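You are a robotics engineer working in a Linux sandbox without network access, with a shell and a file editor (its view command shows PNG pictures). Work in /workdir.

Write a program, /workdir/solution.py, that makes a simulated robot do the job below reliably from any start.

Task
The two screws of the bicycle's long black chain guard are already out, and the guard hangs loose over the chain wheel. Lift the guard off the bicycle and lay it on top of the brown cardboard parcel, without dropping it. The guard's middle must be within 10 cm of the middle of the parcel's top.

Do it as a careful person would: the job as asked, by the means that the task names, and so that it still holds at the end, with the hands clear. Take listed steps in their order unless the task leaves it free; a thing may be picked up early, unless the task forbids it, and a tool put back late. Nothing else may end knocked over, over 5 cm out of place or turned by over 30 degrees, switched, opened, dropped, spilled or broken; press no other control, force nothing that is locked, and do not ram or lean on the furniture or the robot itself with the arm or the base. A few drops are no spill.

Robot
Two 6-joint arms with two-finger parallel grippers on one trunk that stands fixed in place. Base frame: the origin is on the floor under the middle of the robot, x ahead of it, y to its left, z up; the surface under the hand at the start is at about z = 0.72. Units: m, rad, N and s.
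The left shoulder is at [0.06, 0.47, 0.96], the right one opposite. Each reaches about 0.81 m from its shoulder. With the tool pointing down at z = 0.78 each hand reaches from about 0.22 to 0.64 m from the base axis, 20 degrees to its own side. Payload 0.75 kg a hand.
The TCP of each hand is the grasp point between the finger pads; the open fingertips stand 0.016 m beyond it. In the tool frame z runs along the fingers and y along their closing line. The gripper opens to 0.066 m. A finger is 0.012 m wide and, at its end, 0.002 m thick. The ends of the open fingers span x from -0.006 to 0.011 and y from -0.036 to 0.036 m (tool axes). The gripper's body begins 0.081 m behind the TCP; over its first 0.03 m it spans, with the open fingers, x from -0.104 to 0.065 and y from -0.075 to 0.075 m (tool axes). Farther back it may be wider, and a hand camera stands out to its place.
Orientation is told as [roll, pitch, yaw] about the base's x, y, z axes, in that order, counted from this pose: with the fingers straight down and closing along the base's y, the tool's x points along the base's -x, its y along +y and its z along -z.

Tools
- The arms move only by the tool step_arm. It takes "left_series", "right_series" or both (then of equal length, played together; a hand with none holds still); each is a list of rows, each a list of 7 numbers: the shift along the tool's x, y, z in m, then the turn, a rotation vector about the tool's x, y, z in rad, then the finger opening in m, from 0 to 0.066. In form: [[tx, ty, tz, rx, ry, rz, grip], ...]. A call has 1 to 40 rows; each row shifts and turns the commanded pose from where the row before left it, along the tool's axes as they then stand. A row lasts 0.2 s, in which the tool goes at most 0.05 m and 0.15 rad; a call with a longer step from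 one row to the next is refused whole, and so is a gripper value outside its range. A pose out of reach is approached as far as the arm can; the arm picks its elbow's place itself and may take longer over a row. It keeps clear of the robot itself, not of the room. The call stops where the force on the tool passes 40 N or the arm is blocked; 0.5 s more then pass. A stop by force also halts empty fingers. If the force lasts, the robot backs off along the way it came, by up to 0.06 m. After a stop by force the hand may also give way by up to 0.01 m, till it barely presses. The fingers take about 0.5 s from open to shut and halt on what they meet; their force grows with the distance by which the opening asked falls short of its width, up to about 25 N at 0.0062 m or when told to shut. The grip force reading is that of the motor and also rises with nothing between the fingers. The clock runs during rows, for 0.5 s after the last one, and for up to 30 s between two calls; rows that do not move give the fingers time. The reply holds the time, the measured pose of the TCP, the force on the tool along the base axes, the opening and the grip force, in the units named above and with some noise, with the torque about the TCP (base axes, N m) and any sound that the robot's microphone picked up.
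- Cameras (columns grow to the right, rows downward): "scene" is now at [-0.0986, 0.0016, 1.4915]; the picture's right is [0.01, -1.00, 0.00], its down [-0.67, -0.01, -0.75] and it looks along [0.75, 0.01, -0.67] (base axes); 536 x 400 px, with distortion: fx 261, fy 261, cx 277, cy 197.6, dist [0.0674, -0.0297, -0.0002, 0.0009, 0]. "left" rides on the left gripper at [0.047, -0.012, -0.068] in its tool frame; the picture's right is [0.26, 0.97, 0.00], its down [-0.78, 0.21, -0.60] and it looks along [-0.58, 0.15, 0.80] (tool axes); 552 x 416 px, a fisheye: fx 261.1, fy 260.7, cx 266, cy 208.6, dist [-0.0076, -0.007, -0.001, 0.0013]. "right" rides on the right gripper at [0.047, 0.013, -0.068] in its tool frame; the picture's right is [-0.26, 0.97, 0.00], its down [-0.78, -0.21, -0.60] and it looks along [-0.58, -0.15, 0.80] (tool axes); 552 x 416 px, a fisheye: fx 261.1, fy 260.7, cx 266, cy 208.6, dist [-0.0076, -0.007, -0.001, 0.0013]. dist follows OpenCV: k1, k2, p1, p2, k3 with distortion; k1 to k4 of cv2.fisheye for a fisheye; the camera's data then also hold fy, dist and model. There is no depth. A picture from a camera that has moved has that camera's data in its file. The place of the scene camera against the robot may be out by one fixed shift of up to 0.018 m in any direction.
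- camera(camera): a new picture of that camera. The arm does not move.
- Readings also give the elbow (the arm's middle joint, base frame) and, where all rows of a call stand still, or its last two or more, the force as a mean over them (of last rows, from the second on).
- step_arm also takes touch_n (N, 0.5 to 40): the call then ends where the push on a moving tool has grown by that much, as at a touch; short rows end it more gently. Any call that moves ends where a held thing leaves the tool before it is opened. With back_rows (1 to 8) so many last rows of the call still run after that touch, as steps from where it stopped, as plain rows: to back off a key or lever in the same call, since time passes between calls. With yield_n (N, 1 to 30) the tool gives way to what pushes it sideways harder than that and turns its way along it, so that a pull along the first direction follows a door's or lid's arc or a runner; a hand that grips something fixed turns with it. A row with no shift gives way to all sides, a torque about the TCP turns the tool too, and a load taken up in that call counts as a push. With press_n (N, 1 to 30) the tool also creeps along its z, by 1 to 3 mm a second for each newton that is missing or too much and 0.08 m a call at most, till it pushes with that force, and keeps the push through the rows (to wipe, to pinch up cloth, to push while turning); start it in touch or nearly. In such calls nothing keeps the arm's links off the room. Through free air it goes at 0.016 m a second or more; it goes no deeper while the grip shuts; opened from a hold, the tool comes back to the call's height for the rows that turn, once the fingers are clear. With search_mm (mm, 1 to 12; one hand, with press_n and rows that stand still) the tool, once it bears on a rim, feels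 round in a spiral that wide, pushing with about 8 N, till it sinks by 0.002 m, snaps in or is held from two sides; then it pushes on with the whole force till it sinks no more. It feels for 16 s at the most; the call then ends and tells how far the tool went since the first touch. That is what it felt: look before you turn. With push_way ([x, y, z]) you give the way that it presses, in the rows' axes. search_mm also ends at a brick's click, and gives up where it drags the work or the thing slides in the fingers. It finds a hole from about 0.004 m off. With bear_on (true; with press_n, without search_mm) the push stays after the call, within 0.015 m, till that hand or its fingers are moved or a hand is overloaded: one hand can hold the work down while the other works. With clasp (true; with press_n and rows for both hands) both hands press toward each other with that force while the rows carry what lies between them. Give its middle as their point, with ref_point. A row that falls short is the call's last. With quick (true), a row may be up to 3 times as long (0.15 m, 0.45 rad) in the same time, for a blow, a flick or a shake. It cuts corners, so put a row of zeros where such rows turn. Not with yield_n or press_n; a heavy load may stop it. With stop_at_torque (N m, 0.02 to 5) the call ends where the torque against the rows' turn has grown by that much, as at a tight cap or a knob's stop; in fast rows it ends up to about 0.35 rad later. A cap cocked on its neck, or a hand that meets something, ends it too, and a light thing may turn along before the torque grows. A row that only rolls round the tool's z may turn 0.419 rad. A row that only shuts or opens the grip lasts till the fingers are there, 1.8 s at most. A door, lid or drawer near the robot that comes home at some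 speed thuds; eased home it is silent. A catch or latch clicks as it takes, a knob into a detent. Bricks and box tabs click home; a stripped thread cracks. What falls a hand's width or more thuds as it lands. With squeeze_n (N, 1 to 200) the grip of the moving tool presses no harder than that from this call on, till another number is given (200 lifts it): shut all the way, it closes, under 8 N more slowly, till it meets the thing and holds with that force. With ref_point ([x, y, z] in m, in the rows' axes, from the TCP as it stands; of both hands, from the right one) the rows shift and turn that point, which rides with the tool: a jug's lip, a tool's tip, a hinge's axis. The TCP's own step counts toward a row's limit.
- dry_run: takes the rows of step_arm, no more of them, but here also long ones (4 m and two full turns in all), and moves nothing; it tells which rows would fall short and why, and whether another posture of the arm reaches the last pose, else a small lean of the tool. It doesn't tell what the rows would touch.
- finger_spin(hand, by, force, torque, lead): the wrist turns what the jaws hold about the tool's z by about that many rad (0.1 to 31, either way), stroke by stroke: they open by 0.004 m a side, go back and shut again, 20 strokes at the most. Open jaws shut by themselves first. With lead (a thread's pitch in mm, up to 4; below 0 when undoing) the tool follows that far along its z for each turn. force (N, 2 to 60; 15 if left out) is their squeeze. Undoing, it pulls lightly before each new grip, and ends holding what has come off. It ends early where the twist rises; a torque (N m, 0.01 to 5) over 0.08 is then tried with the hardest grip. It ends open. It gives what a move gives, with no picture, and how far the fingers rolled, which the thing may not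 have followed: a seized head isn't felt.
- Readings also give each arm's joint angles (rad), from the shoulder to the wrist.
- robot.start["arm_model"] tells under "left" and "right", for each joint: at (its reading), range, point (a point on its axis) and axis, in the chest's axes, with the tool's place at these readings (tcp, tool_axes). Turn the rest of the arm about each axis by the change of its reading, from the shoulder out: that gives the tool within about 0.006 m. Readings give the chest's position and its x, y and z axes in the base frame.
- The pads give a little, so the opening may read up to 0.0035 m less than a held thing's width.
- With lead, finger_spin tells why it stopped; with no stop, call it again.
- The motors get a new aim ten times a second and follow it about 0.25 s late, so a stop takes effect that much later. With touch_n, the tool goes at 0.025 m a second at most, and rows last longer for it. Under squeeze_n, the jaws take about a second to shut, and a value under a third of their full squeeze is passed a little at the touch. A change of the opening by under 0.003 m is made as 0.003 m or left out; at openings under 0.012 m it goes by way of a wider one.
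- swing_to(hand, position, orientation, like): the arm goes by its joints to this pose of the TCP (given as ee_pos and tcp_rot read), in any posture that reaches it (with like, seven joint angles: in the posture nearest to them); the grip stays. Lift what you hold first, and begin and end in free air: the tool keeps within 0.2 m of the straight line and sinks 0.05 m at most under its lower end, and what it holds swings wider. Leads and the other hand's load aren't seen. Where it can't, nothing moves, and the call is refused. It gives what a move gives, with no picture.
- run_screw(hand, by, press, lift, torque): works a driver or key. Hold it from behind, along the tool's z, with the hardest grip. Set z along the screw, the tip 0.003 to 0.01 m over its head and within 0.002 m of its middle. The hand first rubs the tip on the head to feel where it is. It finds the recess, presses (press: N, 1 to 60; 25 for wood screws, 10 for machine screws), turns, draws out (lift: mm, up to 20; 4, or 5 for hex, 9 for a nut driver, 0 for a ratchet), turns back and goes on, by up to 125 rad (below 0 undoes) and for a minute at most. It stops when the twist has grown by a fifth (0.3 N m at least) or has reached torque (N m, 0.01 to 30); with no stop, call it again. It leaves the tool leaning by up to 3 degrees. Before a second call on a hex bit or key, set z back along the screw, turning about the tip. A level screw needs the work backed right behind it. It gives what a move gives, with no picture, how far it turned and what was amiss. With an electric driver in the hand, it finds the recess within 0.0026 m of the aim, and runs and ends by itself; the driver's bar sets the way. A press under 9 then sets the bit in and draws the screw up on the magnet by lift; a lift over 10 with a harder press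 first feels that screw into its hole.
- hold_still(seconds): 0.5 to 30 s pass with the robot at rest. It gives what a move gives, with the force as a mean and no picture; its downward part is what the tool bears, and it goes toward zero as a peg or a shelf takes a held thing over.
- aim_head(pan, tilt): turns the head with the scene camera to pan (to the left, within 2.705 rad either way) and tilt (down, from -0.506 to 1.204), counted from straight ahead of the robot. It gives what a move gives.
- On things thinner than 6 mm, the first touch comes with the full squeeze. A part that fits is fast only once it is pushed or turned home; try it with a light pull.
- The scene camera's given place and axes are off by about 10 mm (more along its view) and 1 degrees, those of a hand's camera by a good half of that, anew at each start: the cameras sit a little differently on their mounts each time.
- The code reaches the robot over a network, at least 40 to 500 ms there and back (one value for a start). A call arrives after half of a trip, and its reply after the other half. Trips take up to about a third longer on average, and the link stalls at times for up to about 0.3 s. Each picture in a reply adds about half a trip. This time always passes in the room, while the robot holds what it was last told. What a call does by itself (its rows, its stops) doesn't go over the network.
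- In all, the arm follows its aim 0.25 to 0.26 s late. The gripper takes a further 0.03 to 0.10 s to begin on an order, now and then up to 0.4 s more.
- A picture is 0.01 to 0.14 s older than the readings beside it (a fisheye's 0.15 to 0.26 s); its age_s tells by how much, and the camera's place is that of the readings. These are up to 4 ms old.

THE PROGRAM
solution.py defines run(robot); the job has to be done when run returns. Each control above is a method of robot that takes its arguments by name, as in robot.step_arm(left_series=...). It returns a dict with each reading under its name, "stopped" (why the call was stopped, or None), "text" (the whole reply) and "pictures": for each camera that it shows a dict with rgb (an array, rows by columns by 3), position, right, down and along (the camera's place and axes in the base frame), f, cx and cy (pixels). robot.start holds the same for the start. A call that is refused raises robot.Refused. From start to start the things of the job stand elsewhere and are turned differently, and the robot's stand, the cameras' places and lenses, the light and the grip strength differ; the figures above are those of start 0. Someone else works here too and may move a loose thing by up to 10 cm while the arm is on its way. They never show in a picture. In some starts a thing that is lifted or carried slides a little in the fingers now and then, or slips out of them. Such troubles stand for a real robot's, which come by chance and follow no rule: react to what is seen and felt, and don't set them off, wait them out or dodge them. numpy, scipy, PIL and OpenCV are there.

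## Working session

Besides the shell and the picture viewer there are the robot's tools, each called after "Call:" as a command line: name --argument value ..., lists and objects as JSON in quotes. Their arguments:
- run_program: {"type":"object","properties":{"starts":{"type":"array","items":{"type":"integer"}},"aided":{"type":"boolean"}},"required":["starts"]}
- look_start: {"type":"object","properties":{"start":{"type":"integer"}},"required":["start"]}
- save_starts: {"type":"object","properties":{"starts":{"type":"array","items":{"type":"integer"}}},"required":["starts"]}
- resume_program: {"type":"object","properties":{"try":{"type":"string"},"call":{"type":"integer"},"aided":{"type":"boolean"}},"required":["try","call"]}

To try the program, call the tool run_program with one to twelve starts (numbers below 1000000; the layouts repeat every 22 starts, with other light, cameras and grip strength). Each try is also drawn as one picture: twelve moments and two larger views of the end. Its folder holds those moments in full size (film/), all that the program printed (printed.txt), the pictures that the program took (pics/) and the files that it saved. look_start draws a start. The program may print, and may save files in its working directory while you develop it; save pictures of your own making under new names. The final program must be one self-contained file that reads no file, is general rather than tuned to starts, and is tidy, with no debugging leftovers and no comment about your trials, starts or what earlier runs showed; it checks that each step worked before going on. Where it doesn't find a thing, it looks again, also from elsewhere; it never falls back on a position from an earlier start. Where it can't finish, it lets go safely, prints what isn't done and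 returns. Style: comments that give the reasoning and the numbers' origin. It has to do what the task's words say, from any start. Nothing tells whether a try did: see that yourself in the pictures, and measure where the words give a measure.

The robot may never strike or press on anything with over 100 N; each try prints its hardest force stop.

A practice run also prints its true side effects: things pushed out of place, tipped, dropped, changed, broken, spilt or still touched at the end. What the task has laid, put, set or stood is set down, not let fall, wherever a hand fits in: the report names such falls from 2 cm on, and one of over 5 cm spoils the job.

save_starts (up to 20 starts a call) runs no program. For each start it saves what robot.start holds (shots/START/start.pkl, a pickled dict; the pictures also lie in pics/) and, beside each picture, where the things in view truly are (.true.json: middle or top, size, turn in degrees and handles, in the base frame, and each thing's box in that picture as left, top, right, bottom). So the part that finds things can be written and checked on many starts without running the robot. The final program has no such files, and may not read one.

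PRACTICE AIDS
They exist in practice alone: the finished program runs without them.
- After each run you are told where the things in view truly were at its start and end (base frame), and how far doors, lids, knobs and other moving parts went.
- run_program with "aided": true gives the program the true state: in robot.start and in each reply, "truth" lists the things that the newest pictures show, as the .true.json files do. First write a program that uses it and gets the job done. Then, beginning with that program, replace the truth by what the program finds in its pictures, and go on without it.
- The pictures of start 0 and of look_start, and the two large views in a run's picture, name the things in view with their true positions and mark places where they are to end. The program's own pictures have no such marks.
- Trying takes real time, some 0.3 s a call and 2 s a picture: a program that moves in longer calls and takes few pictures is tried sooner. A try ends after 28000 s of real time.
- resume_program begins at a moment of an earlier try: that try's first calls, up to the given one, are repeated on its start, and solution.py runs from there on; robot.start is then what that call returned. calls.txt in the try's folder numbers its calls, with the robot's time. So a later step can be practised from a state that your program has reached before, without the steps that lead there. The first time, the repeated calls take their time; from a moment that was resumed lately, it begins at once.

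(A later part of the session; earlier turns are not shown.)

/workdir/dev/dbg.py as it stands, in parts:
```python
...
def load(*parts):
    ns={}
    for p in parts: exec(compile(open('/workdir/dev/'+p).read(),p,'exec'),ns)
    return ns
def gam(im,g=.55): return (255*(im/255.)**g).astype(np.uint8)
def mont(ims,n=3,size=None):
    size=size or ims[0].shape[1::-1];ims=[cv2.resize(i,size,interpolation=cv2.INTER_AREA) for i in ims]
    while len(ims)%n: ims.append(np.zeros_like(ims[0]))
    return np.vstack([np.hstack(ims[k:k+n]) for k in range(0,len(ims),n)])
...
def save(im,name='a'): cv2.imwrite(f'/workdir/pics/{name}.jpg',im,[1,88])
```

```bash
cd /workdir/dev; cat p7_plan.py p8_job.py dbgrun.py
```

```text
# ---------------------------------------------------------------- choosing grasps and places

def fingers_at(tip, way, line):
    """Both tool poses whose fingers end at `tip`, point this way and close along this line."""
    # The middle of the fingers' ends lies at x = 0.003, z = 0.017 in the tool frame.
    return [pose(axes(way, side * np.asarray(line)), tip) @ pose(position=[-0.003, 0, -0.017])
            for side in (1, -1)]


class Grasps:
    """A family of grasps in the guard's frame. Rows: cost, tools before and after closing."""

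    def __init__(self, opening, widths, rolls, looks, rows):
        self.opening, self.widths = opening, widths     # going in, and the range once it holds
        self.looks = pose(position=looks)               # where the tool stops to look on its way in
        self.rolls = np.radians(rolls)                  # at which it lays the guard down
        costs, before, after = zip(*rows)
        self.costs, self.tools = np.repeat(costs, len(before[0])), np.concatenate(before)
        self.held = inverse(np.concatenate(after))


def edge_grasps():
    """One finger on the face and one on the flange's rim, from the flange's side.

    On the bicycle the only room for the inner finger is at x = 0.04, between the chain stay
    and the chain wheel, and only with the hand tilted well off the chain. The camera has to
    look towards the nose: the plain tail does not show where along the guard the hand is.
    """
    rows = []
    for tilt in np.radians([22, 25, 29, 33]):
        for lean in np.radians(np.arange(-60, 41, 4)):
            square = np.array([np.sin(lean), -np.cos(lean), 0])
            way = np.cos(tilt) * square - np.sin(tilt) * Z
            line = -np.cos(tilt) * Z - np.sin(tilt) * np.minimum(square, 0)
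            # The inner finger passes the rim at 7 mm and reaches 17 mm beyond it.
            depth = 0.017 / np.cos(lean) ** 0.3
            tip = [0.04, Guard.TOP, Guard.RIM] + axes(way, line) @ [0, -0.022, depth]
            rows.append((((tilt - 0.44) / 0.15) ** 2 + ((lean - 0.2) / 0.8) ** 2, fingers_at(tip, way, line)[:1],
                         fingers_at([0.04, Guard.TOP, 0] + depth * square, square, -Z)[:1]))
    return Grasps(0.058, (0.024, 0.048), [25, 30, 35, 40], [[0, -0.06, -0.1], [0, 0, -0.055], [0, 0, -0.022]], rows)


def flange_grasps():
    """The flange pinched from the hollow side, 20 of its 30 mm deep."""
    rows = []
    for x in np.arange(-0.02, 0.08, 0.015):
        for lean in np.radians(np.arange(-48, 49, 12)):
            tools = fingers_at([x, Guard.TOP - 0.001, Guard.RIM + 0.02], [np.tan(lean), 0, 1], Y)
            rows.append((((x - Guard.WEIGHT[0]) / 0.05) ** 2 + (lean / 0.9) ** 2, tools, tools))
    return Grasps(0.034, (0.0012, 0.008), [180], [[0, 0, -0.11], [0, 0, -0.04]], rows)


def belly_grasps():
    """The plate pinched 27 mm deep from its free edge, opposite a hand with the edge grasp."""
    rows = []
    for lean in np.radians(np.arange(-40, 41, 10)):
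        tools = fingers_at([Guard.WEIGHT[0], 0.014, Guard.FACE], [np.tan(lean), 1, 0], Z)[:1]
        rows.append(((lean / 0.7) ** 2, tools, tools))
    return Grasps(0.04, (0.0012, 0.008), [210, 220, 230], [[0, 0.06, -0.11], [0, 0, -0.05]], rows)


EDGE, FLANGE, BELLY = edge_grasps(), flange_grasps(), belly_grasps()
HOVER = 0.06                        # from here the hand camera sees guard and parcel together


def tight(gap, least, ample):
    """A cost for clearance: none from `ample` on, 2 at `least`, and endless below that."""
    return np.where(gap < least, np.inf, 2 * np.clip((ample - gap) / (ample - least), 0, 1) ** 2)


def effort(start, joints):
    """A cost for the way between two postures."""
    way = np.nan_to_num(np.abs(joints - start).sum(-1), nan=np.inf)
    return 0.2 * way + 0.3 * (joints[..., 4] * start[..., 4] < 0)


def unhooking(roll):
    """Poses of the guard on its way off the bicycle, counted from where it hangs.

    Its nose lies under the front bracket. So its top is tipped outward by `roll`, about the
    line where it rests, and its nose 3 degrees outward; then it rises in its own plane until
    it is above the crank, and comes away.
    """
    tipped = nudged(np.eye(4), [0, 0.003, 0, roll, 0, 0], np.array([0.15, -0.035, Guard.FACE]))
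    tipped = nudged(tipped, [0, 0, 0, 0, -0.05, 0], np.array([0.04, 0, 0]))
    vertical, away, face = Bicycle.HANGING[2, :3], -Bicycle.HANGING[1, :3], tipped[:3, 2]
    up = unit(vertical - (vertical @ face) * face)
    return shifted(tipped, np.outer([0.012, 0.03, 0.055, 0.06], up) + np.outer([0, 0, 0, 0.06], away))


def rate_way_in(arm, room, tools, family, least, ample, then=()):
    """The cost of reaching each of these tool poses by way of the family's looks, and going on."""
    q = arm.solve(np.stack([*(tools @ look for look in family.looks), tools, *then]))
    smooth = np.abs(np.diff(q, axis=0)).max((0, 2)) < 0.9
    q[:, ~smooth] = np.nan
    return 2 * arm.strain(q).max(0) + tight(room.clearance(arm, q, Arm.BODY).min(0), least, ample)


def resting_poses(family, held, opening):
    """Poses of the guard, in the parcel's frame, at which it or a finger just meets the top.

    Face down it lies flat. Face up it rests like a roof on rim and belly, 22 degrees aslant;
    a hand at the flange needs more slant, for its rail to clear the box. The cost is mainly
    the distance from the middle, and how far the guard still has to sink when it is let go.
    """
    fingers = apply(inverse(held), np.vstack(Fingers(opening).hulls()))
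    points, spots, poses, costs = np.vstack([GUARD.body, fingers]), np.arange(-0.04, 0.041, 0.02), [], []
    for roll in family.rolls:
        T = standing(spots, spots, np.radians(np.arange(0, 360, 12)), pose(about(X, roll)))
        at = apply(T, points)
        T[:, 2, 3] = -np.where((np.abs(at[..., :2]) < Parcel.HALF).all(-1), at[..., 2], 1).min(1)
        height = apply(T, Guard.WEIGHT)[:, 2]
        cost = ((T[:, :2, 3] ** 2).sum(1) / 0.04 ** 2 + (height / 0.025) ** 2 + 0.5 * T[:, 1, 0] ** 2)
        poses.append(T[height < 0.032])
        costs.append(cost[height < 0.032])
    return np.concatenate(poses), np.concatenate(costs)


def leaving(tool, family, width):
    """Tool poses on the way out from a guard that has been laid down; the fingers open first.

    Held from the side, the guard lies on the lower pad, which would drag it along. So that
    finger stays put while the other opens, tips up to 50 degrees, steeper than the guard can
    cling, and then slides out level.
    """
    if family is FLANGE:
        return np.stack([tool, backed(tool, 0.02), backed(tool, 0.05)])
    up = tool[..., :3, 1] * np.sign(tool[..., 2:3, 1])
    tip = apply(tool, np.array([0.003, 0, 0.017])) - width / 2 * up
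    opened = shifted(tool, (family.opening - width) / 2 * up)
    R = turn(unit(np.cross(Z, up)) * (np.radians(50) - np.arccos(up[..., 2:])))
    tipped = pose(R, tip - (R @ tip[..., None])[..., 0]) @ opened
    return np.stack([opened, tipped, shifted(tipped, -0.035 * unit(up * [1, 1, 0]))])


def rate_places(arm, room, parcel, family, held, opening):
    """Joint angles that lay the guard on the parcel, and their costs. The room lacks the parcel."""
    poses, costs = resting_poses(family, held, opening)
    tools = parcel @ poses @ inverse(held)
    q = arm.solve(np.concatenate([[shifted(tools, HOVER * Z), tools], leaving(tools, family, opening)]))
    body = (box_gap(apply(tools, Arm.BODY[:, :3]), *PARCEL.box(parcel)) - Arm.BODY[:, 3]).min(1)
    costs = costs + 2 * arm.strain(q).max(0) + tight(body, 0, 0.015)
    good = np.isfinite(costs) & (np.abs(np.diff(q, axis=0)).max((0, 2)) < 0.9)
    gap = np.minimum(room.clearance(arm, q[:2, good], np.vstack([Arm.BODY, GUARD.balls(held)])).min(0),
                     room.clearance(arm, q[-1, good], Arm.BODY))
    return q[1, good], costs[good] + tight(gap, 0.01, 0.05)


def rate_meetings(giver, taker, room, held):
    """Ways to pass the guard in mid-air: rows (cost, giver's arm and joints, taker's arm, grasp)."""
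    chance, count, rows = np.random.default_rng(0), 10000, []
    guards = pose(Rotation.random(count, chance).as_matrix(),
                  chance.uniform([0.25, -0.25, 1.0], [0.5, 0.25, 1.35], (count, 3)))
    tools = guards @ inverse(held)
    for arm in giver.arms:
        q = arm.solve(np.stack([tools, backed(tools, 0.07)]))
        costs = 2 * arm.strain(q).max(0) + effort(giver.q, q[0])
        good = np.flatnonzero(np.isfinite(costs))
        gap = room.clearance(arm, q[0, good], np.vstack([Arm.BODY, GUARD.balls(held)]))
        costs = costs[good] + tight(gap, 0.035, 0.08)
        for other, number in product(taker.arms, range(len(BELLY.tools))):
            total = costs + rate_way_in(other, room, guards[good] @ BELLY.tools[number], BELLY, 0.035, 0.08)
            total += BELLY.costs[number] + effort(taker.q, other.solve(guards[good] @ BELLY.tools[number]))
            rows += [(total[i], arm, q[0, good[i]], other, number)
                     for i in np.argsort(total)[:1] if np.isfinite(total[i])]
    return sorted(rows, key=lambda row: row[0])


# ---------------------------------------------------------------- the job

class Job:
    """What is known of the scene, and the steps that change it."""

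    HEAD = np.array([-0.1, 0, 1.49])
    # How far a pose may be out (m, rad): as the head sees it, and as a hand camera last did.
    ROUGH, FINE = [0.018] * 3 + [0.05] * 3, [0.003] * 3 + [0.01] * 3

    def __init__(self, robot):
        self.robot = robot
        self.hands = [Hand(robot, side) for side in HANDS]
        self.bicycle = self.parcel = self.guard = None
        self.holder = self.family = self.held = None    # who has the guard, how, and its pose there
        self.offset = np.zeros(3)                       # the head camera's error, once it is known

    def other(self, hand):
        return self.hands[hand is self.hands[0]]

    def load(self, hand):
        balls = hand.arm.gripper(hand.width)
        return np.vstack([balls, GUARD.balls(self.held)]) if hand is self.holder else balls

    def bulk(self, hand):
        return np.column_stack(hand.arm.balls(hand.q, self.load(hand)))

    def room(self, hand=None, parcel=True):
        """The obstacles for a hand; with no hand, only those that stay where they are."""
        balls = [BICYCLE.balls(self.bicycle)]
        if hand:
            balls += [self.bulk(self.other(hand))] + ([] if self.holder else [GUARD.balls(self.guard)])
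        return Room(np.vstack(balls), [PARCEL.box(self.parcel)] if parcel else [])

    def hangs(self):
        """Whether the guard is upright at the chain wheel."""
        there = inverse(self.bicycle @ Bicycle.HANGING) @ self.guard
        return not self.holder and np.linalg.norm(there[:3, 3]) < 0.08 and there[1, 1] > 0.8

    def laid(self):
        """Whether the guard lies on the parcel; 8 of the 10 cm allowed leave room for error."""
        there = inverse(self.parcel) @ self.guard
        return np.linalg.norm(there[:2, 3]) < 0.08 and abs(there[2, 3]) < 0.05 and abs(there[2, 2]) > 0.8

    # ---- looking

    def overview(self, towards=None):
        """A head-camera picture with the robot itself masked."""
        if towards is not None:
            x, y, z = towards - self.HEAD
            self.robot.aim_head(pan=float(np.arctan2(y, x)), tilt=float(min(np.arctan2(-z, np.hypot(x, y)), 1.1)))
        view = View(self.robot.camera(camera="scene")["pictures"]["scene"])
        view.place = shifted(view.place, self.offset)
        for hand in self.hands:
            view.hide_balls(self.bulk(hand) + [0, 0, 0, 0.015])
        view.hide(np.array([[x, y, 0.9] for x in (0.02, 0.17) for y in np.linspace(-0.58, 0.58, 9)]), 3)
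        return view

    def close_view(self, hand):
        view = hand.look()
        other = self.other(hand)
        view.hide_balls(np.column_stack(other.arm.balls(other.q, other.arm.gripper(other.width))) + [0, 0, 0, 0.004])
        return view

    def survey(self):
        """Finds the bicycle, the parcel and the loose guard, turning the head if need be."""
        parcel = guard = None
        first = None if self.guard is None else self.guard[:3, 3]
        for towards in (first, [0.55, 0, 0.9], [0.45, -0.4, 0.9], [0.45, 0.4, 0.9]):
            view = self.overview(None if towards is None else np.array(towards))
            if self.bicycle is None:
                self.bicycle = find_bicycle(view)
            parcel = find_parcel(view) if parcel is None else parcel
            if self.bicycle is not None and parcel is not None:
                guard = find_guard(view, self.bicycle, self.guard)
            if guard is not None:
                self.parcel, self.guard = parcel, guard
                DBG.survey(self, view)
                return
        raise Setback("the bicycle, the parcel or the guard is not to be seen")

    def sight(self, hand, doubt, pivot):
        """Corrects the guard's pose by a hand-camera picture. Returns how far it was out."""
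        view, hangs = self.close_view(hand), self.hangs()
        seen, support = align(view, LIT_GUARD if hangs else GUARD, self.guard, doubt, pivot)
        DBG.fit('see', hand, view, seen, support, 'lit' if hangs else 'guard')
        if support < 0.6:
            return np.inf
        error, self.guard = apply(seen, pivot) - apply(self.guard, pivot), seen
        if hangs:       # the hand's measure is good to millimetres, the head's to centimetres
            self.offset = self.offset + error
            self.bicycle = shifted(self.bicycle, apply(seen, pivot) - apply(self.bicycle @ Bicycle.HANGING, pivot))
        return np.linalg.norm(error)

    def check_hold(self):
        """Measures where the guard sits in the fingers. Returns the picture."""
        hand = self.holder
        view = self.close_view(hand)
        self.guard = hand.tool @ self.held
        if not hand.holds:
            self.holder = None
            raise Setback("the guard has left the hand")
        pivot = inverse(self.held)[:3, 3]
        seen, support = align(view, GUARD, self.guard, [0.004] * 3 + [0.06] * 3, pivot)
        if support < 0.65:      # it may have slid, or swung about the closing line
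            fits = [align(view, GUARD, hand.tool @ pose(turn(angle * Y)) @ self.held, [0.008] * 3 + [0.12] * 3,
                          pivot, swarm=1200) for angle in np.arange(-0.9, 1, 0.3)]
            seen, support = max(fits + [(seen, support + 0.05)], key=lambda fit: fit[1])
        DBG.fit('hold', hand, view, seen, support)
        if support > 0.6:
            self.guard, self.held = seen, inverse(hand.tool) @ seen
        return view

    # ---- moving

    def expect(self, stopped):
        if stopped:
            raise Setback("the arm stopped: " + stopped)

    def travel(self, hand, arm, joints):
        """Takes a hand round the obstacles to these joint angles."""
        for pace in (Hand.STEADY if hand is self.holder else Hand.FAST, 2 * Hand.SLOW, 2 * Hand.SLOW):
            way = None if np.isnan(joints).any() else find_way(arm, self.room(hand), self.load(hand), hand.q, joints)
            if way is None:
                raise Setback("there is no free way for the arm")
            stopped = hand.travel(way, pace)
            if not hand.dragged(stopped):
                break
        self.expect(stopped)

    def withdraw(self, hand):
        """Opens an empty hand, draws it back along its fingers and takes it to its first place."""
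        if np.abs(hand.q - hand.home).max() > 0.1:
            if hand.opening == 0:
                hand.grip(self.family.opening)
            if self.room(hand).clearance(hand.arm, hand.q, self.load(hand)) < 0.02:
                hand.slide(backed(hand.tool, 0.07), 2 * Hand.SLOW)
            self.travel(hand, hand.arms[int(hand.home[4] < 0)], hand.home)

    def grasp(self, hand, arm, family, number, doubt):
        """Closes in on the guard under the hand camera's eye and takes hold of it."""
        tool, (first, *later) = family.tools[number], family.looks
        hand.grip(family.opening)
        self.travel(hand, arm, arm.solve(self.guard @ tool @ first))
        for _ in range(4):
            out = self.sight(hand, doubt, tool[:3, 3])
            if out < 0.012:
                break
            self.expect(hand.settle(backed(self.guard @ tool @ first, 0.02 * np.isinf(out))))
        else:
            raise Setback("the guard is not where the hand expected it")
        for look in later:
            self.expect(hand.settle(self.guard @ tool @ look))
            if self.sight(hand, self.FINE, tool[:3, 3]) > 0.012:
                raise Setback("the guard is not where the hand expected it")
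        self.expect(hand.settle(self.guard @ tool))
        self.family = family
        hand.grip(0)
        if not family.widths[0] < hand.width < family.widths[1]:
            raise Setback("the fingers missed the guard")
        self.holder, self.held = hand, family.held[number]

    def places(self, hand, family, held, width, start):
        """Rows (cost, arm, joints): the best way to lay the guard down for each wrist bend."""
        rows, room = [], self.room(parcel=False)
        for arm in hand.arms:
            joints, costs = rate_places(arm, room, self.parcel, family, held, width)
            costs = costs + effort(start, joints)
            if np.isfinite(costs).any():
                rows.append((costs.min(), arm, joints[costs.argmin()]))
        return sorted(rows, key=lambda row: row[0])

    # ---- the steps

    def pick(self):
        """Takes the guard with the hand that does it best, the way to the parcel counted in."""
        options, hangs = [], self.hangs()
        for hand in self.hands:
            room = self.room(hand)
            for arm, family in product(hand.arms, [EDGE] if hangs else [FLANGE]):
                tools = self.guard @ family.tools
                out = self.guard @ unhooking(0.1)[:, None] @ inverse(family.held) if hangs else ()
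                costs = (family.costs + rate_way_in(arm, room, tools, family, -0.008, 0.02, out)
                         + 0.5 * effort(hand.q, arm.solve(tools)))
                number = costs.argmin()
                if np.isfinite(costs[number]):
                    later = self.places(hand, family, family.held[number], 0.03, arm.solve(tools[number]))
                    options.append((costs[number] + 0.5 * min([row[0] for row in later] + [6]), hand, arm, family, number))
        if not options:
            raise Setback("no hand can get at the guard")
        _, hand, arm, family, number = min(options, key=lambda option: option[0])
        DBG.say('pick', hand.side, arm.bend, number, np.round([o[0] for o in options], 1))
        self.grasp(hand, arm, family, number, self.ROUGH)
        if hangs:
            self.unhook(hand)
        else:
            self.expect(hand.slide(shifted(hand.tool, 0.05 * Z), Hand.SLOW))

    def unhook(self, hand):
        """Lifts the guard off the bicycle. Too much tip turns the crank, so it starts small."""
        grasped = hand.tool
        for roll in np.radians([6, 10, 14]):
            for goal in self.guard @ unhooking(roll) @ inverse(self.held):
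                stopped = hand.slide(goal, Hand.SLOW)
                DBG.step(self, hand, goal, stopped)
                # Sag alone leaves the hand up to 13 mm low; more than that is the bracket.
                if stopped or goal[2, 3] - hand.tool[2, 3] > 0.017:
                    break
            else:
                return
            if not hand.holds:
                break
            hand.slide(grasped, Hand.SLOW)
        self.holder = None
        raise Setback("the guard did not come free")

    def hand_over(self):
        giver, taker = self.holder, self.other(self.holder)
        meetings = rate_meetings(giver, taker, self.room(), self.held)
        if not meetings:
            raise Setback("the hands cannot meet")
        cost, arm, joints, other, number = meetings[0]
        DBG.say('meet', round(cost, 1), arm.bend, other.bend, number, np.round(arm.links(joints)[0] @ self.held, 2)[:3].T.tolist())
        self.travel(giver, arm, joints)
        self.check_hold()
        self.grasp(taker, other, BELLY, number, [0.012] * 3 + [0.08] * 3)
        giver.grip(EDGE.opening)
        self.expect(giver.slide(backed(giver.tool, 0.07), 2 * Hand.SLOW))
        self.check_hold()
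        self.withdraw(giver)

    def choose_place(self):
        """The holder's best place on the parcel; the other hand takes over if it has to."""
        places = self.places(self.holder, self.family, self.held, self.holder.width, self.holder.q)
        if self.family is EDGE and not (places and places[0][0] < 7):
            self.hand_over()
            return self.choose_place()
        if not places:
            raise Setback("the parcel is out of reach")
        DBG.place(self, places[0][1].links(places[0][2])[0], places[0][0])
        return places[0][1:]

    def lay(self):
        """Carries the guard over the parcel, sets it down and slips the fingers out."""
        self.check_hold()
        for _ in range(4):
            parcel = find_parcel(self.overview(self.parcel[:3, 3]))
            self.parcel = self.parcel if parcel is None else parcel
            arm, joints = self.choose_place()
            hand = self.holder
            self.travel(hand, arm, arm.solve(shifted(arm.links(joints)[0], HOVER * Z)))
            view = self.check_hold()
            view.hide_balls(GUARD.balls(self.guard) + [0, 0, 0, 0.008])
            seen, support = align(view, PARCEL, self.parcel, [0.015, 0.015, 0.008, 0.05, 0.05, 0.06],
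                                  apply(inverse(self.parcel), hand.tool[:3, 3]))
            DBG.fit('parcel', hand, view, seen, support, 'parcel')
            if support > 0.55:
                break
        else:
            raise Setback("the parcel is not under the hand")
        self.parcel = seen
        arm, joints = self.choose_place()
        goal = arm.links(joints)[0]
        self.travel(hand, arm, arm.solve(shifted(goal, 0.04 * Z)))
        self.expect(hand.settle(shifted(goal, 0.025 * Z)))
        stopped = hand.slide(shifted(goal, -0.004 * Z), Hand.SLOW)
        DBG.step(self, hand, goal, stopped)
        self.guard, self.holder, hand.opening = hand.tool @ self.held, None, self.family.opening
        for goal in leaving(hand.tool, self.family, hand.width):
            hand.slide(goal, Hand.SLOW)
        hand.slide(shifted(hand.tool, 0.08 * Z), Hand.STEADY)

    def advance(self):
        """One round from whatever state things are in. Returns whether the job is done."""
        for hand in self.hands:
            if hand is not self.holder:
                self.withdraw(hand)
        if not self.holder:
            self.survey()
            if self.laid():
                return True
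            self.pick()
        self.lay()
        return False


def run(robot):
    job = Job(robot)
    for _ in range(DBG.ROUNDS):
        try:
            if job.advance():
                print("The guard lies on the parcel.")
                return
        except Setback as why:
            print("Setback:", why)
import pickle
class DBG:
    LOG=[];ROUNDS=3
    @staticmethod
    def survey(job,v):
        DBG.LOG.append(('survey',v.lens,v.place,v.usable,job.guard,'guard'));pickle.dump(DBG.LOG,open('log.pkl','wb'))
        print(f'[{len(DBG.LOG)-1}] survey',np.round(1000*job.guard[:3,3]).astype(int),np.round(1000*job.parcel[:2,3]).astype(int))
    @staticmethod
    def say(*a): print(*[str(x)[:110] for x in a])
    @staticmethod
    def fit(tag,hand,v,N,s,m='guard'):
        DBG.LOG.append((tag,v.lens,v.place,v.usable,N,m));pickle.dump(DBG.LOG,open('log.pkl','wb'))
        o=f'[{len(DBG.LOG)-1}] {tag} {s:.2f}'
        if m!='parcel' and hand:
            I=inverse(hand.tool)@N;T=inverse(I)
            o+=f' '+','.join(f'{1000*x:.0f}' for x in T[:3,3])+(' z'+','.join(f'{100*x:.0f}' for x in T[:3,2]) if tag=='hold' else '')
        else: o+=f' {np.round(N[:3,3],3)} tilt{np.degrees(np.arccos(N[2,2])):.0f}'
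        print(o)
    @staticmethod
    def place(job,T,c):
        g=inverse(job.parcel)@T@job.held;print(f'place c{c:.1f} at{np.round(1000*g[:3,3]).astype(int)} roll{np.degrees(np.arccos(g[2,2])):.0f} yaw{np.degrees(np.arctan2(g[1,0],g[0,0])):.0f}')
    @staticmethod
    def truth(job):
        if 'truth' in job.robot.start:
            g={t['name']:t for t in job.robot.camera(camera='scene')['truth']}.get('chain guard',{});print('   truth',g.get('centre'),g.get('yaw'),g.get('tilt'),g.get('foot_top_z'))
    @staticmethod
    def variant(V):
        import os,re
        k=int(re.findall(r'start(\d+)',os.getcwd())[-1])//22;print('variant',V[k%len(V)]);return V[k%len(V)]
    @staticmethod
    def step(job,hand,goal,stopped):
        o=f" {stopped[:60] if stopped else ''}{np.round(1000*(hand.tool[:3,3]-goal[:3,3])).astype(int)} {np.round(np.degrees(turn_of(hand.tool[:3,:3]@goal[:3,:3].T))).astype(int)} w{hand.width*1000:.0f}"
        if 'truth' in job.robot.start:
            t={t['name']:t for t in job.robot.camera(camera='scene')['truth']};g=t.get('chain guard')
            if g: o+=f" {np.round(1000*np.array(g['centre'])).astype(int)} {g['yaw']:.0f} {g['tilt']} {g['foot_top_z']} cr{t.get('pedal crank',{}).get('now')}"
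        print(o)
```

```bash
cd /workdir/dev; cat mock.py m2.py m3.py e15.py e16.py vm.py lp.py base.py data.py; ls ../runs ../shots | head -120
```

```text
import sys,time,os
from bk import *
ns=load('p1_geom.py','p2_view.py','p3_models.py','p3b_models.py','p4_arm.py','p5_find.py','p6_hand.py','p7_plan.py','p8_job.py');globals().update(ns)
class D:
    ROUNDS=1
    say=staticmethod(lambda *a:print(*a,end=' | '));variant=staticmethod(lambda V:V[0])
    fit=step=survey=staticmethod(lambda *a:None)
    @staticmethod
    def place(job,T,c):
        g=inverse(job.parcel)@T@job.held;print(f'place c{c:.1f} off{1000*np.linalg.norm(g[:2,3]):.0f} roll{np.degrees(np.arccos(np.clip(g[2,2],-1,1))):.0f}',end=' | ')
ns['DBG']=D
class Robot:
    def __init__(s,n):
        s.start=pickle.load(open(f'../shots/{n}/start.pkl','rb'));s.r=dict(s.start);s.r['stopped']=None;s.rows=0;s.trace=[]
        s.q={h:np.delete(s.start[h+'_joint angles'],2) for h in HANDS}
        for h in HANDS: s.put(h,s.q[h])
    def put(s,h,q):
        s.q[h]=q;T=Arm(h).links(q)[0];s.r[h+'_ee_pos']=T[:3,3];s.r[h+'_tcp_rot']=Rotation.from_matrix(T[:3,:3]@DOWN).as_euler('xyz');s.r[h+'_joint angles']=np.insert(q,2,0);s.trace.append((h,q))
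    def step_arm(s,**k):
        for h in HANDS:
            for r in k.get(h+'_series',[]):
                a=Arm(h,1 if s.q[h][4]>0 else -1);a.low=a.low-.15;a.high=a.high+.15
                q=a.solve(a.links(s.q[h])[0]@pose(turn(r[3:6]),r[:3]));s.rows+=1
                if np.isnan(q).any(): print('NAN',end=' ');break
                s.put(h,q);s.r[h+'_grip_width']=r[6] or s.width
        return s.r
    def swing_to(s,hand,like,**k): s.put(hand,np.delete(like,2));print('swing',end=' ');return s.r
    def hold_still(s,**k): return s.r
    def aim_head(s,**k): return s.r
    def camera(s,**k): return s.start
def go(n,move=(0,0)):
    rb=Robot(n);ns['Hand'].PLAY=np.zeros(6);job=ns['Job'](rb);t=time.time();print(n,end=': ');job.survey();job.parcel=shifted(job.parcel,[*move,0])
    class V:
        hide_balls=lambda *a:None
    def hold(): job.guard=job.holder.tool@job.held;return V()
    job.sight=lambda *a:0;job.check_hold=hold;job.overview=lambda *a:None
    g0=job.grasp
    def grasp(hand,arm,family,*a): rb.width=.03 if family is ns["EDGE"] else .0027;g0(hand,arm,family,*a)
    job.grasp=grasp;al,fp=ns['align'],ns['find_parcel'];ns['align']=lambda v,m,T,*a,**k:(T,1);ns['find_parcel']=lambda v:None
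    try:
        job.pick();job.lay()
        for h in job.hands: job.withdraw(h)
    except ns['Setback'] as e: print('SETBACK',e,end=' ')
    ns['align'],ns['find_parcel']=al,fp;print('rows',rb.rows,f'{time.time()-t:.0f}s');return job,rb
if __name__=='__main__':
    for n in map(int,sys.argv[1:]): go(n)
from mock import *
np.set_printoptions(precision=2,suppress=True,linewidth=200)
fw=ns['find_way']
def spy(arm,room,load,start,goal,**k):
    w=fw(arm,room,load,start,goal,**k)
    if w is None:
        print('\n FAIL',start,goal,room.clearance(arm,np.array([start,goal]),load),'line',room.clearance(arm,np.linspace(start,goal,10),load));pickle.dump((arm.sign,arm.bend,load,start,goal,room.tree.data,room.radii,room.boxes),open(f'/tmp/f{n}.pkl','wb'))
    return w
ns['find_way']=spy
for n in map(int,sys.argv[1:]): go(n)
from mock import *
np.set_printoptions(precision=2,suppress=True,linewidth=200)
for n in (0,1,2,3,4,6,7,9,11,12,13,14,15,17,18,19,20):
    G=bikepose(n)@Bicycle.HANGING;a=Arm('left');a.low[2]=.2
    qs=a.solve(G@EDGE.tools)[:,2];o=f'{n} {G[:2,3]} '
    for k in (26+15,26+19,26+23,78+15,78+19,78+23):
        T=G@EDGE.tools[k];up=unit(Z-G[2,2]*G[:3,2]);o+=f" | {qs[k]:.2f} {a.solve(shifted(T,.05*up))[2]:.2f} {a.solve(G@unhooking(.1)[2]@inverse(EDGE.held[k]))[2]:.2f}"
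    print(o)
def run(robot):
    for _ in range(3): r=robot.step_arm(right_series=[[0,0,-.005,0,0,0,0]]*8)
    robot.start=dict(r,pictures={'left':robot.camera(camera='left')['pictures']['left']})
    h=Hand(robot,'left');T=h.tool;P=Hand.PLAY
    for fwd in (0,.05):
      for play in (0,1):
        Hand.PLAY=P*play;o=f'{fwd} play{play}: '
        for pace in (.004,.01,.02,.035):
            a=h.slide(backed(T,-fwd),.005);f0=np.linalg.norm(h.reply['left_contact_force']);q=h.q[2]
            b=h.slide(backed(T,.08-fwd),pace);o+=f"{q:.2f} {'S' if a else ''}{f0:.0f}/{b[8:18] if b else ''}{np.linalg.norm(h.reply['left_contact_force']):.0f}; "
        print(o)
def run(robot):
    job = Job(robot);job.survey();hand=job.hands[0]
    sq,out,yaw,roll=DBG.variant([(6,0,3,0),(200,.007,3,0),(6,.007,3,0),(12,.007,6,0),(200,.005,6,6)])
    g0=hand.grip;hand.grip=lambda o:g0(o,sq if o==0 else 200);DBG.fit=lambda *a:None
    job.grasp(hand,hand.arms[0],EDGE,26+20,job.ROUGH);G=job.guard;T=hand.tool;DBG.step(job,hand,T,None)
    N=nudged(G,[0,0,out,np.radians(roll),-np.radians(yaw),0],np.array([.04,.05,0]));T=N@inverse(G)@T
    up=unit(Z-G[2,2]*G[:3,2]);away=-job.bicycle[:3,1]
    for s in (.012*up,.03*up,.055*up+.005*away,.06*up+.06*away):
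        goal=shifted(T,s);st=hand.slide(goal,Hand.SLOW);DBG.step(job,hand,goal,st)
        if st: robot.camera(camera='left');break
from data import *
import sys,glob
ims=[]
for a in sys.argv[1:]:
    r,s,idx=a.split(':');L=pickle.load(open(f'../runs/{int(r):03d}_start{s}/log.pkl','rb'))
    for i in map(int,idx.split(',')):
        h,lens,place,us,N=L[i][:5];v=View(lens);v.place=place;m=L[i][5] if len(L[i])>5 else 'guard';m={'guard':GUARD,'lit':LIT_GUARD,'parcel':PARCEL,'bike':BICYCLE}[m]
        ims.append(draw(v,[(apply(N,m.edges(apply(inverse(N),v.eye))[::2,0]),(0,255,0))] if N is not None else [],mask=False,text=f'{s}:{i} {h if isinstance(h,str) else ""}'))
save(mont(ims,min(3,len(ims)),(520,392)))
from dbg import *
import sys,glob
F=sorted(glob.glob(f'../runs/{sys.argv[1]}*/{sys.argv[2]}/*.png')+glob.glob(f'../runs/{sys.argv[1]}*/{sys.argv[2]}/*.jpg'));print([f.split('/')[-1] for f in F][-14:])
F=[F[int(i)] for i in sys.argv[3].split(',')]
save(mont([gam(cv2.imread(f),.7) for f in F],min(3,len(F)),(520,390)))
import numpy as np, cv2, pickle, time
from scipy.spatial.transform import Rotation as Rot
def rv(v): return Rot.from_rotvec(v).as_matrix()
def logr(R): return Rot.from_matrix(R).as_rotvec()
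def unit(v):
    v=np.asarray(v,float); return v/np.linalg.norm(v)
def Rx(a): return rv([a,0,0])
def Ry(a): return rv([0,a,0])
def Rz(a): return rv([0,0,a])
DOWN=np.diag([-1.,1,-1])
def pose(R,p):
    T=np.eye(4);T[:3,:3]=R;T[:3,3]=p;return T
def inv(T): return pose(T[:3,:3].T,-T[:3,:3].T@T[:3,3])
def tcp(r,h): return pose(Rot.from_euler('xyz',r[h+'_tcp_rot']).as_matrix()@DOWN,r[h+'_ee_pos'])
def frame(z,y):
    z=unit(z);x=unit(np.cross(y,z));return np.c_[x,np.cross(z,x),z]
SH={'left':np.array([.06,.47,.96]),'right':np.array([.06,-.47,.96])}
SG={'left':-1,'right':1}
UP=np.array([.0596,0,.3]);L1=np.linalg.norm(UP);A1=np.arctan2(UP[0],UP[2]);L2=.3;L3=.2
LO=np.array([-3.054,-1.815,.035,-3.054,-1.8326,-3.054]);HI=np.array([3.054,1.2217,3.1067,3.054,2.199,3.054])
def fk(h,q):
    s=SG[h];R=Rz(s*q[0])@Ry(q[1]);e=SH[h]+R@UP;R=R@Ry(q[2]);w=e+R[:,2]*L2
    R=R@Rz(s*q[3])@Ry(q[4])@Rz(s*q[5]);return pose(R,w+R[:,2]*L3),e,w
def ik(h,T):
    s=SG[h];w=T[:3,3]-T[:3,2]*L3-SH[h];d=np.linalg.norm(w)
    c=(d*d-L1*L1-L2*L2)/(2*L1*L2)
    if abs(c)>1: return []
    b=np.arccos(c);az=np.arctan2(w[1],w[0])
    a=np.arctan2(np.hypot(w[0],w[1]),w[2])-np.arctan2(L2*np.sin(b),L1+L2*np.cos(b))
    q1=a-A1;q2=b+A1
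    M=(Rz(az)@Ry(q1+q2)).T@T[:3,:3];out=[]
    for f in (1,-1):
        q4=f*np.arccos(np.clip(M[2,2],-1,1));q3=np.arctan2(f*M[1,2],f*M[0,2]);q5=np.arctan2(f*M[2,1],-f*M[2,0])
        q=np.array([s*az,q1,q2,s*q3,q4,s*q5])
        if (q>LO).all() and (q<HI).all(): out.append(q)
    return out
def joints(r,h): return np.delete(np.array(r[h+'_joint angles']),2)
def rows_between(A,B,grip,ds=.03,da=.12):
    w=logr(A[:3,:3].T@B[:3,:3]);d=B[:3,3]-A[:3,3]
    n=max(1,int(np.ceil(max(np.linalg.norm(d)/ds,np.linalg.norm(w)/da))))
    return [list(map(float,[*((A[:3,:3]@rv(w*i/n)).T@d/n),*(w/n),grip])) for i in range(n)]
def campose(p): return pose(np.c_[p['right'],p['down'],p['along']],p['position'])
def project(p,X,C=None):
    C=campose(p) if C is None else C
    Y=(np.asarray(X,float)-C[:3,3])@C[:3,:3];k=p['dist']
    if p['model']=='fisheye':
        r=np.hypot(Y[...,0],Y[...,1])+1e-12;t=np.arctan2(r,Y[...,2]);t2=t*t
        s=t*(1+t2*(k[0]+t2*(k[1]+t2*(k[2]+t2*k[3]))))/r;x=Y[...,0]*s;y=Y[...,1]*s
    else:
        a=Y[...,0]/Y[...,2];b=Y[...,1]/Y[...,2];r2=a*a+b*b;s=1+r2*(k[0]+r2*(k[1]+r2*k[4]))
        x=a*s+2*k[2]*a*b+k[3]*(r2+2*a*a);y=b*s+k[2]*(r2+2*b*b)+2*k[3]*a*b
    return np.stack([p['f']*x+p['cx'],p['fy']*y+p['cy']],-1)
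def rays(p,uv):
    uv=np.asarray(uv,float).reshape(-1,1,2);K=np.array([[p['f'],0,p['cx']],[0,p['fy'],p['cy']],[0,0,1]])
    if p['model']=='fisheye': n=cv2.fisheye.undistortPoints(uv,K,np.array(p['dist'],float))
    else: n=cv2.undistortPoints(uv,K,np.array(p['dist'],float))
    n=np.c_[n.reshape(-1,2),np.ones(len(uv))];return n/np.linalg.norm(n,axis=1)[:,None]
from dbg import *
globals().update(load('p1_geom.py','p2_view.py','p3_models.py','p3b_models.py','p4_arm.py','p5_find.py','p6_hand.py','p7_plan.py'))
from fing import mount
MOUNT={h:mount(h) for h in HANDS}
def gpose(tilt=106,yaw=-92,exz=.418,c=(.605,.323,1.022)):
    ex=np.r_[np.sqrt(1-exz**2)*np.array([np.cos(np.radians(yaw)),np.sin(np.radians(yaw))]),exz]
    h=unit(np.cross(ex,[0,0,1]));u=np.cross(h,ex);s=np.cos(np.radians(tilt))/u[2];ez=h*np.sqrt(1-s*s)+u*s
    return pose(np.c_[ex,np.cross(ez,ex),ez],c)
def calib(start,h):
    v=View(pickle.load(open(f'../shots/{start}/start.pkl','rb'))['pictures'][h]);v.place=MOUNT[h]
    T,s=align(v,Fingers(.066),np.eye(4),[.005,.004,.005,.006,.006,.006],v.eye,swarm=800);return inverse(T)@MOUNT[h]
def handview(p,h,M,w=.066):
    v=View(p);tool=v.place@inverse(MOUNT[h]);v.place=tool@M;v.tool=tool
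    for P in Fingers(w).hulls(): v.hide(apply(tool,P),5)
    return v
def pics(run): return [(c,p) for r in pickle.load(open(f'../runs/{run}/log.pkl','rb')) for c,p in r['pictures'].items()]
../runs:
002_start1
004_start0
005_start0
006_start6
007_start0
008_start5
009_start0
010_start8
011_start0
012_start3
012_start9
013_start0
014_start0
015_start12
016_start0
016_start110
016_start22
016_start44
016_start66
016_start88
017_start0
017_start6
018_start0
018_start6
019_start22
019_start50
019_start6
019_start66
020_start1
020_start15
020_start22
020_start3
020_start5
020_start50
020_start66
020_start7
021_start0
021_start22
021_start44
021_start66
022_start2
022_start31
022_start39
022_start45
022_start54
023_start45
024_start45
025_start45
026_start31
026_start53
026_start75
026_start9
026_start97

../shots:
0
1
10
11
12
13
14
15
16
17
18
19
2
20
21
22
23
24
25
26
27
28
29
3
30
31
32
33
34
35
36
37
38
39
4
5
6
7
8
9
```

View /workdir/start0/pics/000_scene.png

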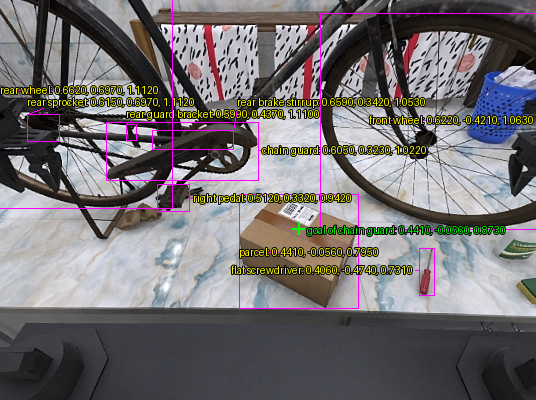

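```bash
cd /workdir; ls runs/026_start53 runs/026_start53/pics runs/026_start53/film; cat runs/026_start53/printed.txt; cat shots/9/pics/*scene*.true.json | python3 -c "
import json,sys
d=json.load(sys.stdin)
for t in (d if isinstance(d,list) else d.get('things',d)): print(t)
"; cat dev/dbg.py dev/bk.py
```

```text
runs/026_start53:
calls.txt
film
film.png
log.pkl
pics
printed.txt
solution.py

runs/026_start53/film:
00_0s.png
01_1s.png
02_8s.png
03_13s.png
04_20s.png
05_25s.png
06_25s.png
07_30s.png
08_30s.png
09_34s.png
10_37s.png
11_37s.png

runs/026_start53/pics:
000_left.json
000_left.png
000_right.json
000_right.png
000_scene.json
000_scene.png
001_scene.json
001_scene.png
006_left.json
006_left.png
011_left.json
011_left.png
015_left.json
015_left.png
019_left.json
019_left.png
023_scene.json
023_scene.png
026_scene.json
026_scene.png
028_scene.json
028_scene.png
029_left.json
029_left.png
[0] survey [ 695  218 1015] [549 -82]
variant (6, 0.007, 3, 0)
 [0 0 0] [0 0 0] w42 [ 705  223 1022] -92 106 [0.865, 1.178] cr-1.3
 [ 4  5 -5] [0 0 1] w40 [ 705  224 1021] -92 107 [0.865, 1.178] cr-3.3
 stopped in row 7 (left hand): the held thing left the tool; [-3 -4 -4] [ 0  0 -1] w22 [ 705  224 1021] -92 107 [0.865, 1.178] cr-4.2
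{'name': 'chain guard', 'centre': [0.705, 0.223, 1.022], 'size': [0.498, 0.111, 0.031], 'yaw': -92.0, 'tilt': 106, 'foot_top_z': [0.865, 1.178], 'box': [167, 114, 287, 161]}
{'name': 'parcel', 'centre': [0.556, -0.077, 0.795], 'size': [0.3, 0.22, 0.15], 'yaw': -148.0, 'tilt': 0, 'foot_top_z': [0.72, 0.87], 'box': [258, 170, 347, 257]}
{'name': 'stand catch', 'centre': [0.68, 0.631, 1.092], 'handles': [[0.678, 0.648, 1.092]], 'moves': 'turns', 'axis': [1.0, 0.0, 0.0], 'pivot': [0.679, 0.626, 1.105], 'now': -0.0, 'shut_open': [0.0, 90.0], 'box': [100, 123, 120, 137]}
{'name': 'rear guard bracket', 'centre': [0.699, 0.337, 1.11], 'moves': 'turns', 'axis': [0.0, -1.0, 0.0], 'pivot': [0.697, 0.329, 1.127], 'now': 0.0, 'shut_open': [0.0, 0.0], 'box': [187, 116, 193, 129]}
{'name': 'front wheel', 'centre': [0.722, -0.521, 1.063], 'moves': 'turns', 'axis': [0.75, -0.61, 0.27], 'pivot': [0.722, -0.521, 1.062], 'now': -0.6, 'shut_open': [0.0, 360.0], 'box': [332, 23, 563, 197]}
{'name': 'rear sprocket', 'centre': [0.715, 0.597, 1.112], 'moves': 'turns', 'axis': [1.0, 0.0, 0.0], 'pivot': [0.762, 0.597, 1.112], 'now': -2.3, 'shut_open': [0.0, 360.0], 'box': [110, 110, 133, 130]}
{'name': 'right pedal', 'centre': [0.612, 0.232, 0.942], 'moves': 'turns', 'axis': [1.0, 0.0, 0.0], 'pivot': [0.762, 0.232, 0.942], 'now': 0.0, 'shut_open': [0.0, 360.0], 'box': [211, 164, 232, 183]}
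import pickle,cv2,numpy as np
def load(*parts):
    ns={}
    for p in parts: exec(compile(open('/workdir/dev/'+p).read(),p,'exec'),ns)
    return ns
def gam(im,g=.55): return (255*(im/255.)**g).astype(np.uint8)
def mont(ims,n=3,size=None):
    size=size or ims[0].shape[1::-1];ims=[cv2.resize(i,size,interpolation=cv2.INTER_AREA) for i in ims]
    while len(ims)%n: ims.append(np.zeros_like(ims[0]))
    return np.vstack([np.hstack(ims[k:k+n]) for k in range(0,len(ims),n)])
def draw(view,sets,s=1,text='',crop=None,mask=True):
    im=gam(np.asarray(view.lens['rgb'])[...,::-1]).copy()
    if mask: im[view.usable==0]=im[view.usable==0]//2+np.uint8([60,0,0])
    im=cv2.resize(im,None,fx=s,fy=s,interpolation=cv2.INTER_CUBIC)
    for P,c in sets:
        for u in (view.project(P)+.5)*s-.5:
            if abs(u).max()<5000: cv2.circle(im,(int(u[0]*8),int(u[1]*8)),5,c,-1,cv2.LINE_AA,3)
    if crop is not None:
        c,w,h=crop;im=cv2.getRectSubPix(im,(int(w*s),int(h*s)),tuple(map(float,np.array(c)*s)))
    cv2.putText(im,text,(4,16),0,.5,(0,0,0),3);cv2.putText(im,text,(4,16),0,.5,(0,255,255),1)
    return im
def save(im,name='a'): cv2.imwrite(f'/workdir/pics/{name}.jpg',im,[1,88])
from data import *
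import json,sys
def truth(s):
    T={t['name']:t for c in ('left','right','scene') for t in json.load(open(f'../shots/{s}/pics/000_{c}.true.json'))['things']}
    return T
def bikepose(s):
    t=truth(s)
    if s%22==8: y=np.array([.7071,-.7071,0]);x=np.cross(y,Z);return pose(np.c_[x,y,Z],np.array([.493,-.494,0])+.013*y)
    for n,o,sg in (('rear wheel',(-.5,0),1),('rear sprocket',(-.5,0),1),('pedal crank',(0,0),1),('right pedal',(-.135,0),1)):
        if n in t:
            y=unit(t[n]['axis']);x=np.cross(y,Z);return pose(np.c_[x,y,Z],np.array(t[n]['pivot'])*[1,1,0]-o[0]*x)
    print(s,t.keys())
def ring(c,axis,r,a0=0,a1=360,n=24):
    axis=unit(axis);u=unit(np.cross(axis,Z));v=np.cross(u,axis);a=np.radians(np.linspace(a0,a1,n+1))[:,None]
    return np.array(c)+r*(np.cos(a)*u+np.sin(a)*v)
def scene(s): return View(pickle.load(open(f'../shots/{s}/start.pkl','rb'))['pictures']['scene'])
if __name__=='__main__':
    ims=[]
    for s in (19,8,7,5):
        v=scene(s);B=bikepose(s);im=draw(v,[],s=1.6,mask=False)
        for x in np.arange(-.9,1.01,.1):
            P=v.project(apply(B,np.c_[np.full(20,x),np.zeros(20),np.linspace(.8,1.7,20)]))*1.6
            cv2.polylines(im,[np.int32(P)],False,(0,200,0) if abs(round(x*10))%5 else (0,0,255),1,cv2.LINE_AA)
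        for z in np.arange(.8,1.71,.1):
            P=v.project(apply(B,np.c_[np.linspace(-.9,1,20),np.zeros(20),np.full(20,z)]))*1.6
            cv2.polylines(im,[np.int32(P)],False,(0,200,0) if abs(round(z*10))%5 else (0,0,255),1,cv2.LINE_AA)
        ims.append(im)
    save(mont(ims,2))
```

```bash
cd /workdir; ls runs/026_start31/pics runs/026_start75/pics runs/022_start2/pics runs/021_start0/pics | grep -v json | tr '\n' ' '; cd dev; python3 - <<'E'
from dbg import *
F=['../runs/026_start53/pics/006_left.png','../runs/026_start53/pics/019_left.png','../runs/026_start53/pics/029_left.png']
import glob
F+=sorted(glob.glob('../runs/026_start97/pics/*left.png'))[-1:]
save(mont([gam(cv2.imread(f),.55) for f in F],2,(828,624)))
E
```

```text
runs/021_start0/pics: 000_left.png 000_right.png 000_scene.png 001_scene.png 006_left.png 010_left.png 015_left.png 019_left.png 023_scene.png 025_scene.png 027_scene.png 029_scene.png 031_scene.png 033_left.png  runs/022_start2/pics: 000_left.png 000_right.png 000_scene.png 001_scene.png 006_left.png 011_left.png 015_left.png 026_left.png 028_scene.png 036_left.png 054_scene.png  runs/026_start31/pics: 000_left.png 000_right.png 000_scene.png 001_scene.png 006_left.png 011_left.png 015_left.png 019_scene.png 024_scene.png 026_scene.png 030_scene.png 034_scene.png  runs/026_start75/pics: 000_left.png 000_right.png 000_scene.png 001_scene.png 006_left.png 009_left.png 014_left.png 018_left.png 022_scene.png 025_scene.png 027_scene.png 033_scene.png 035_scene.png 
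```

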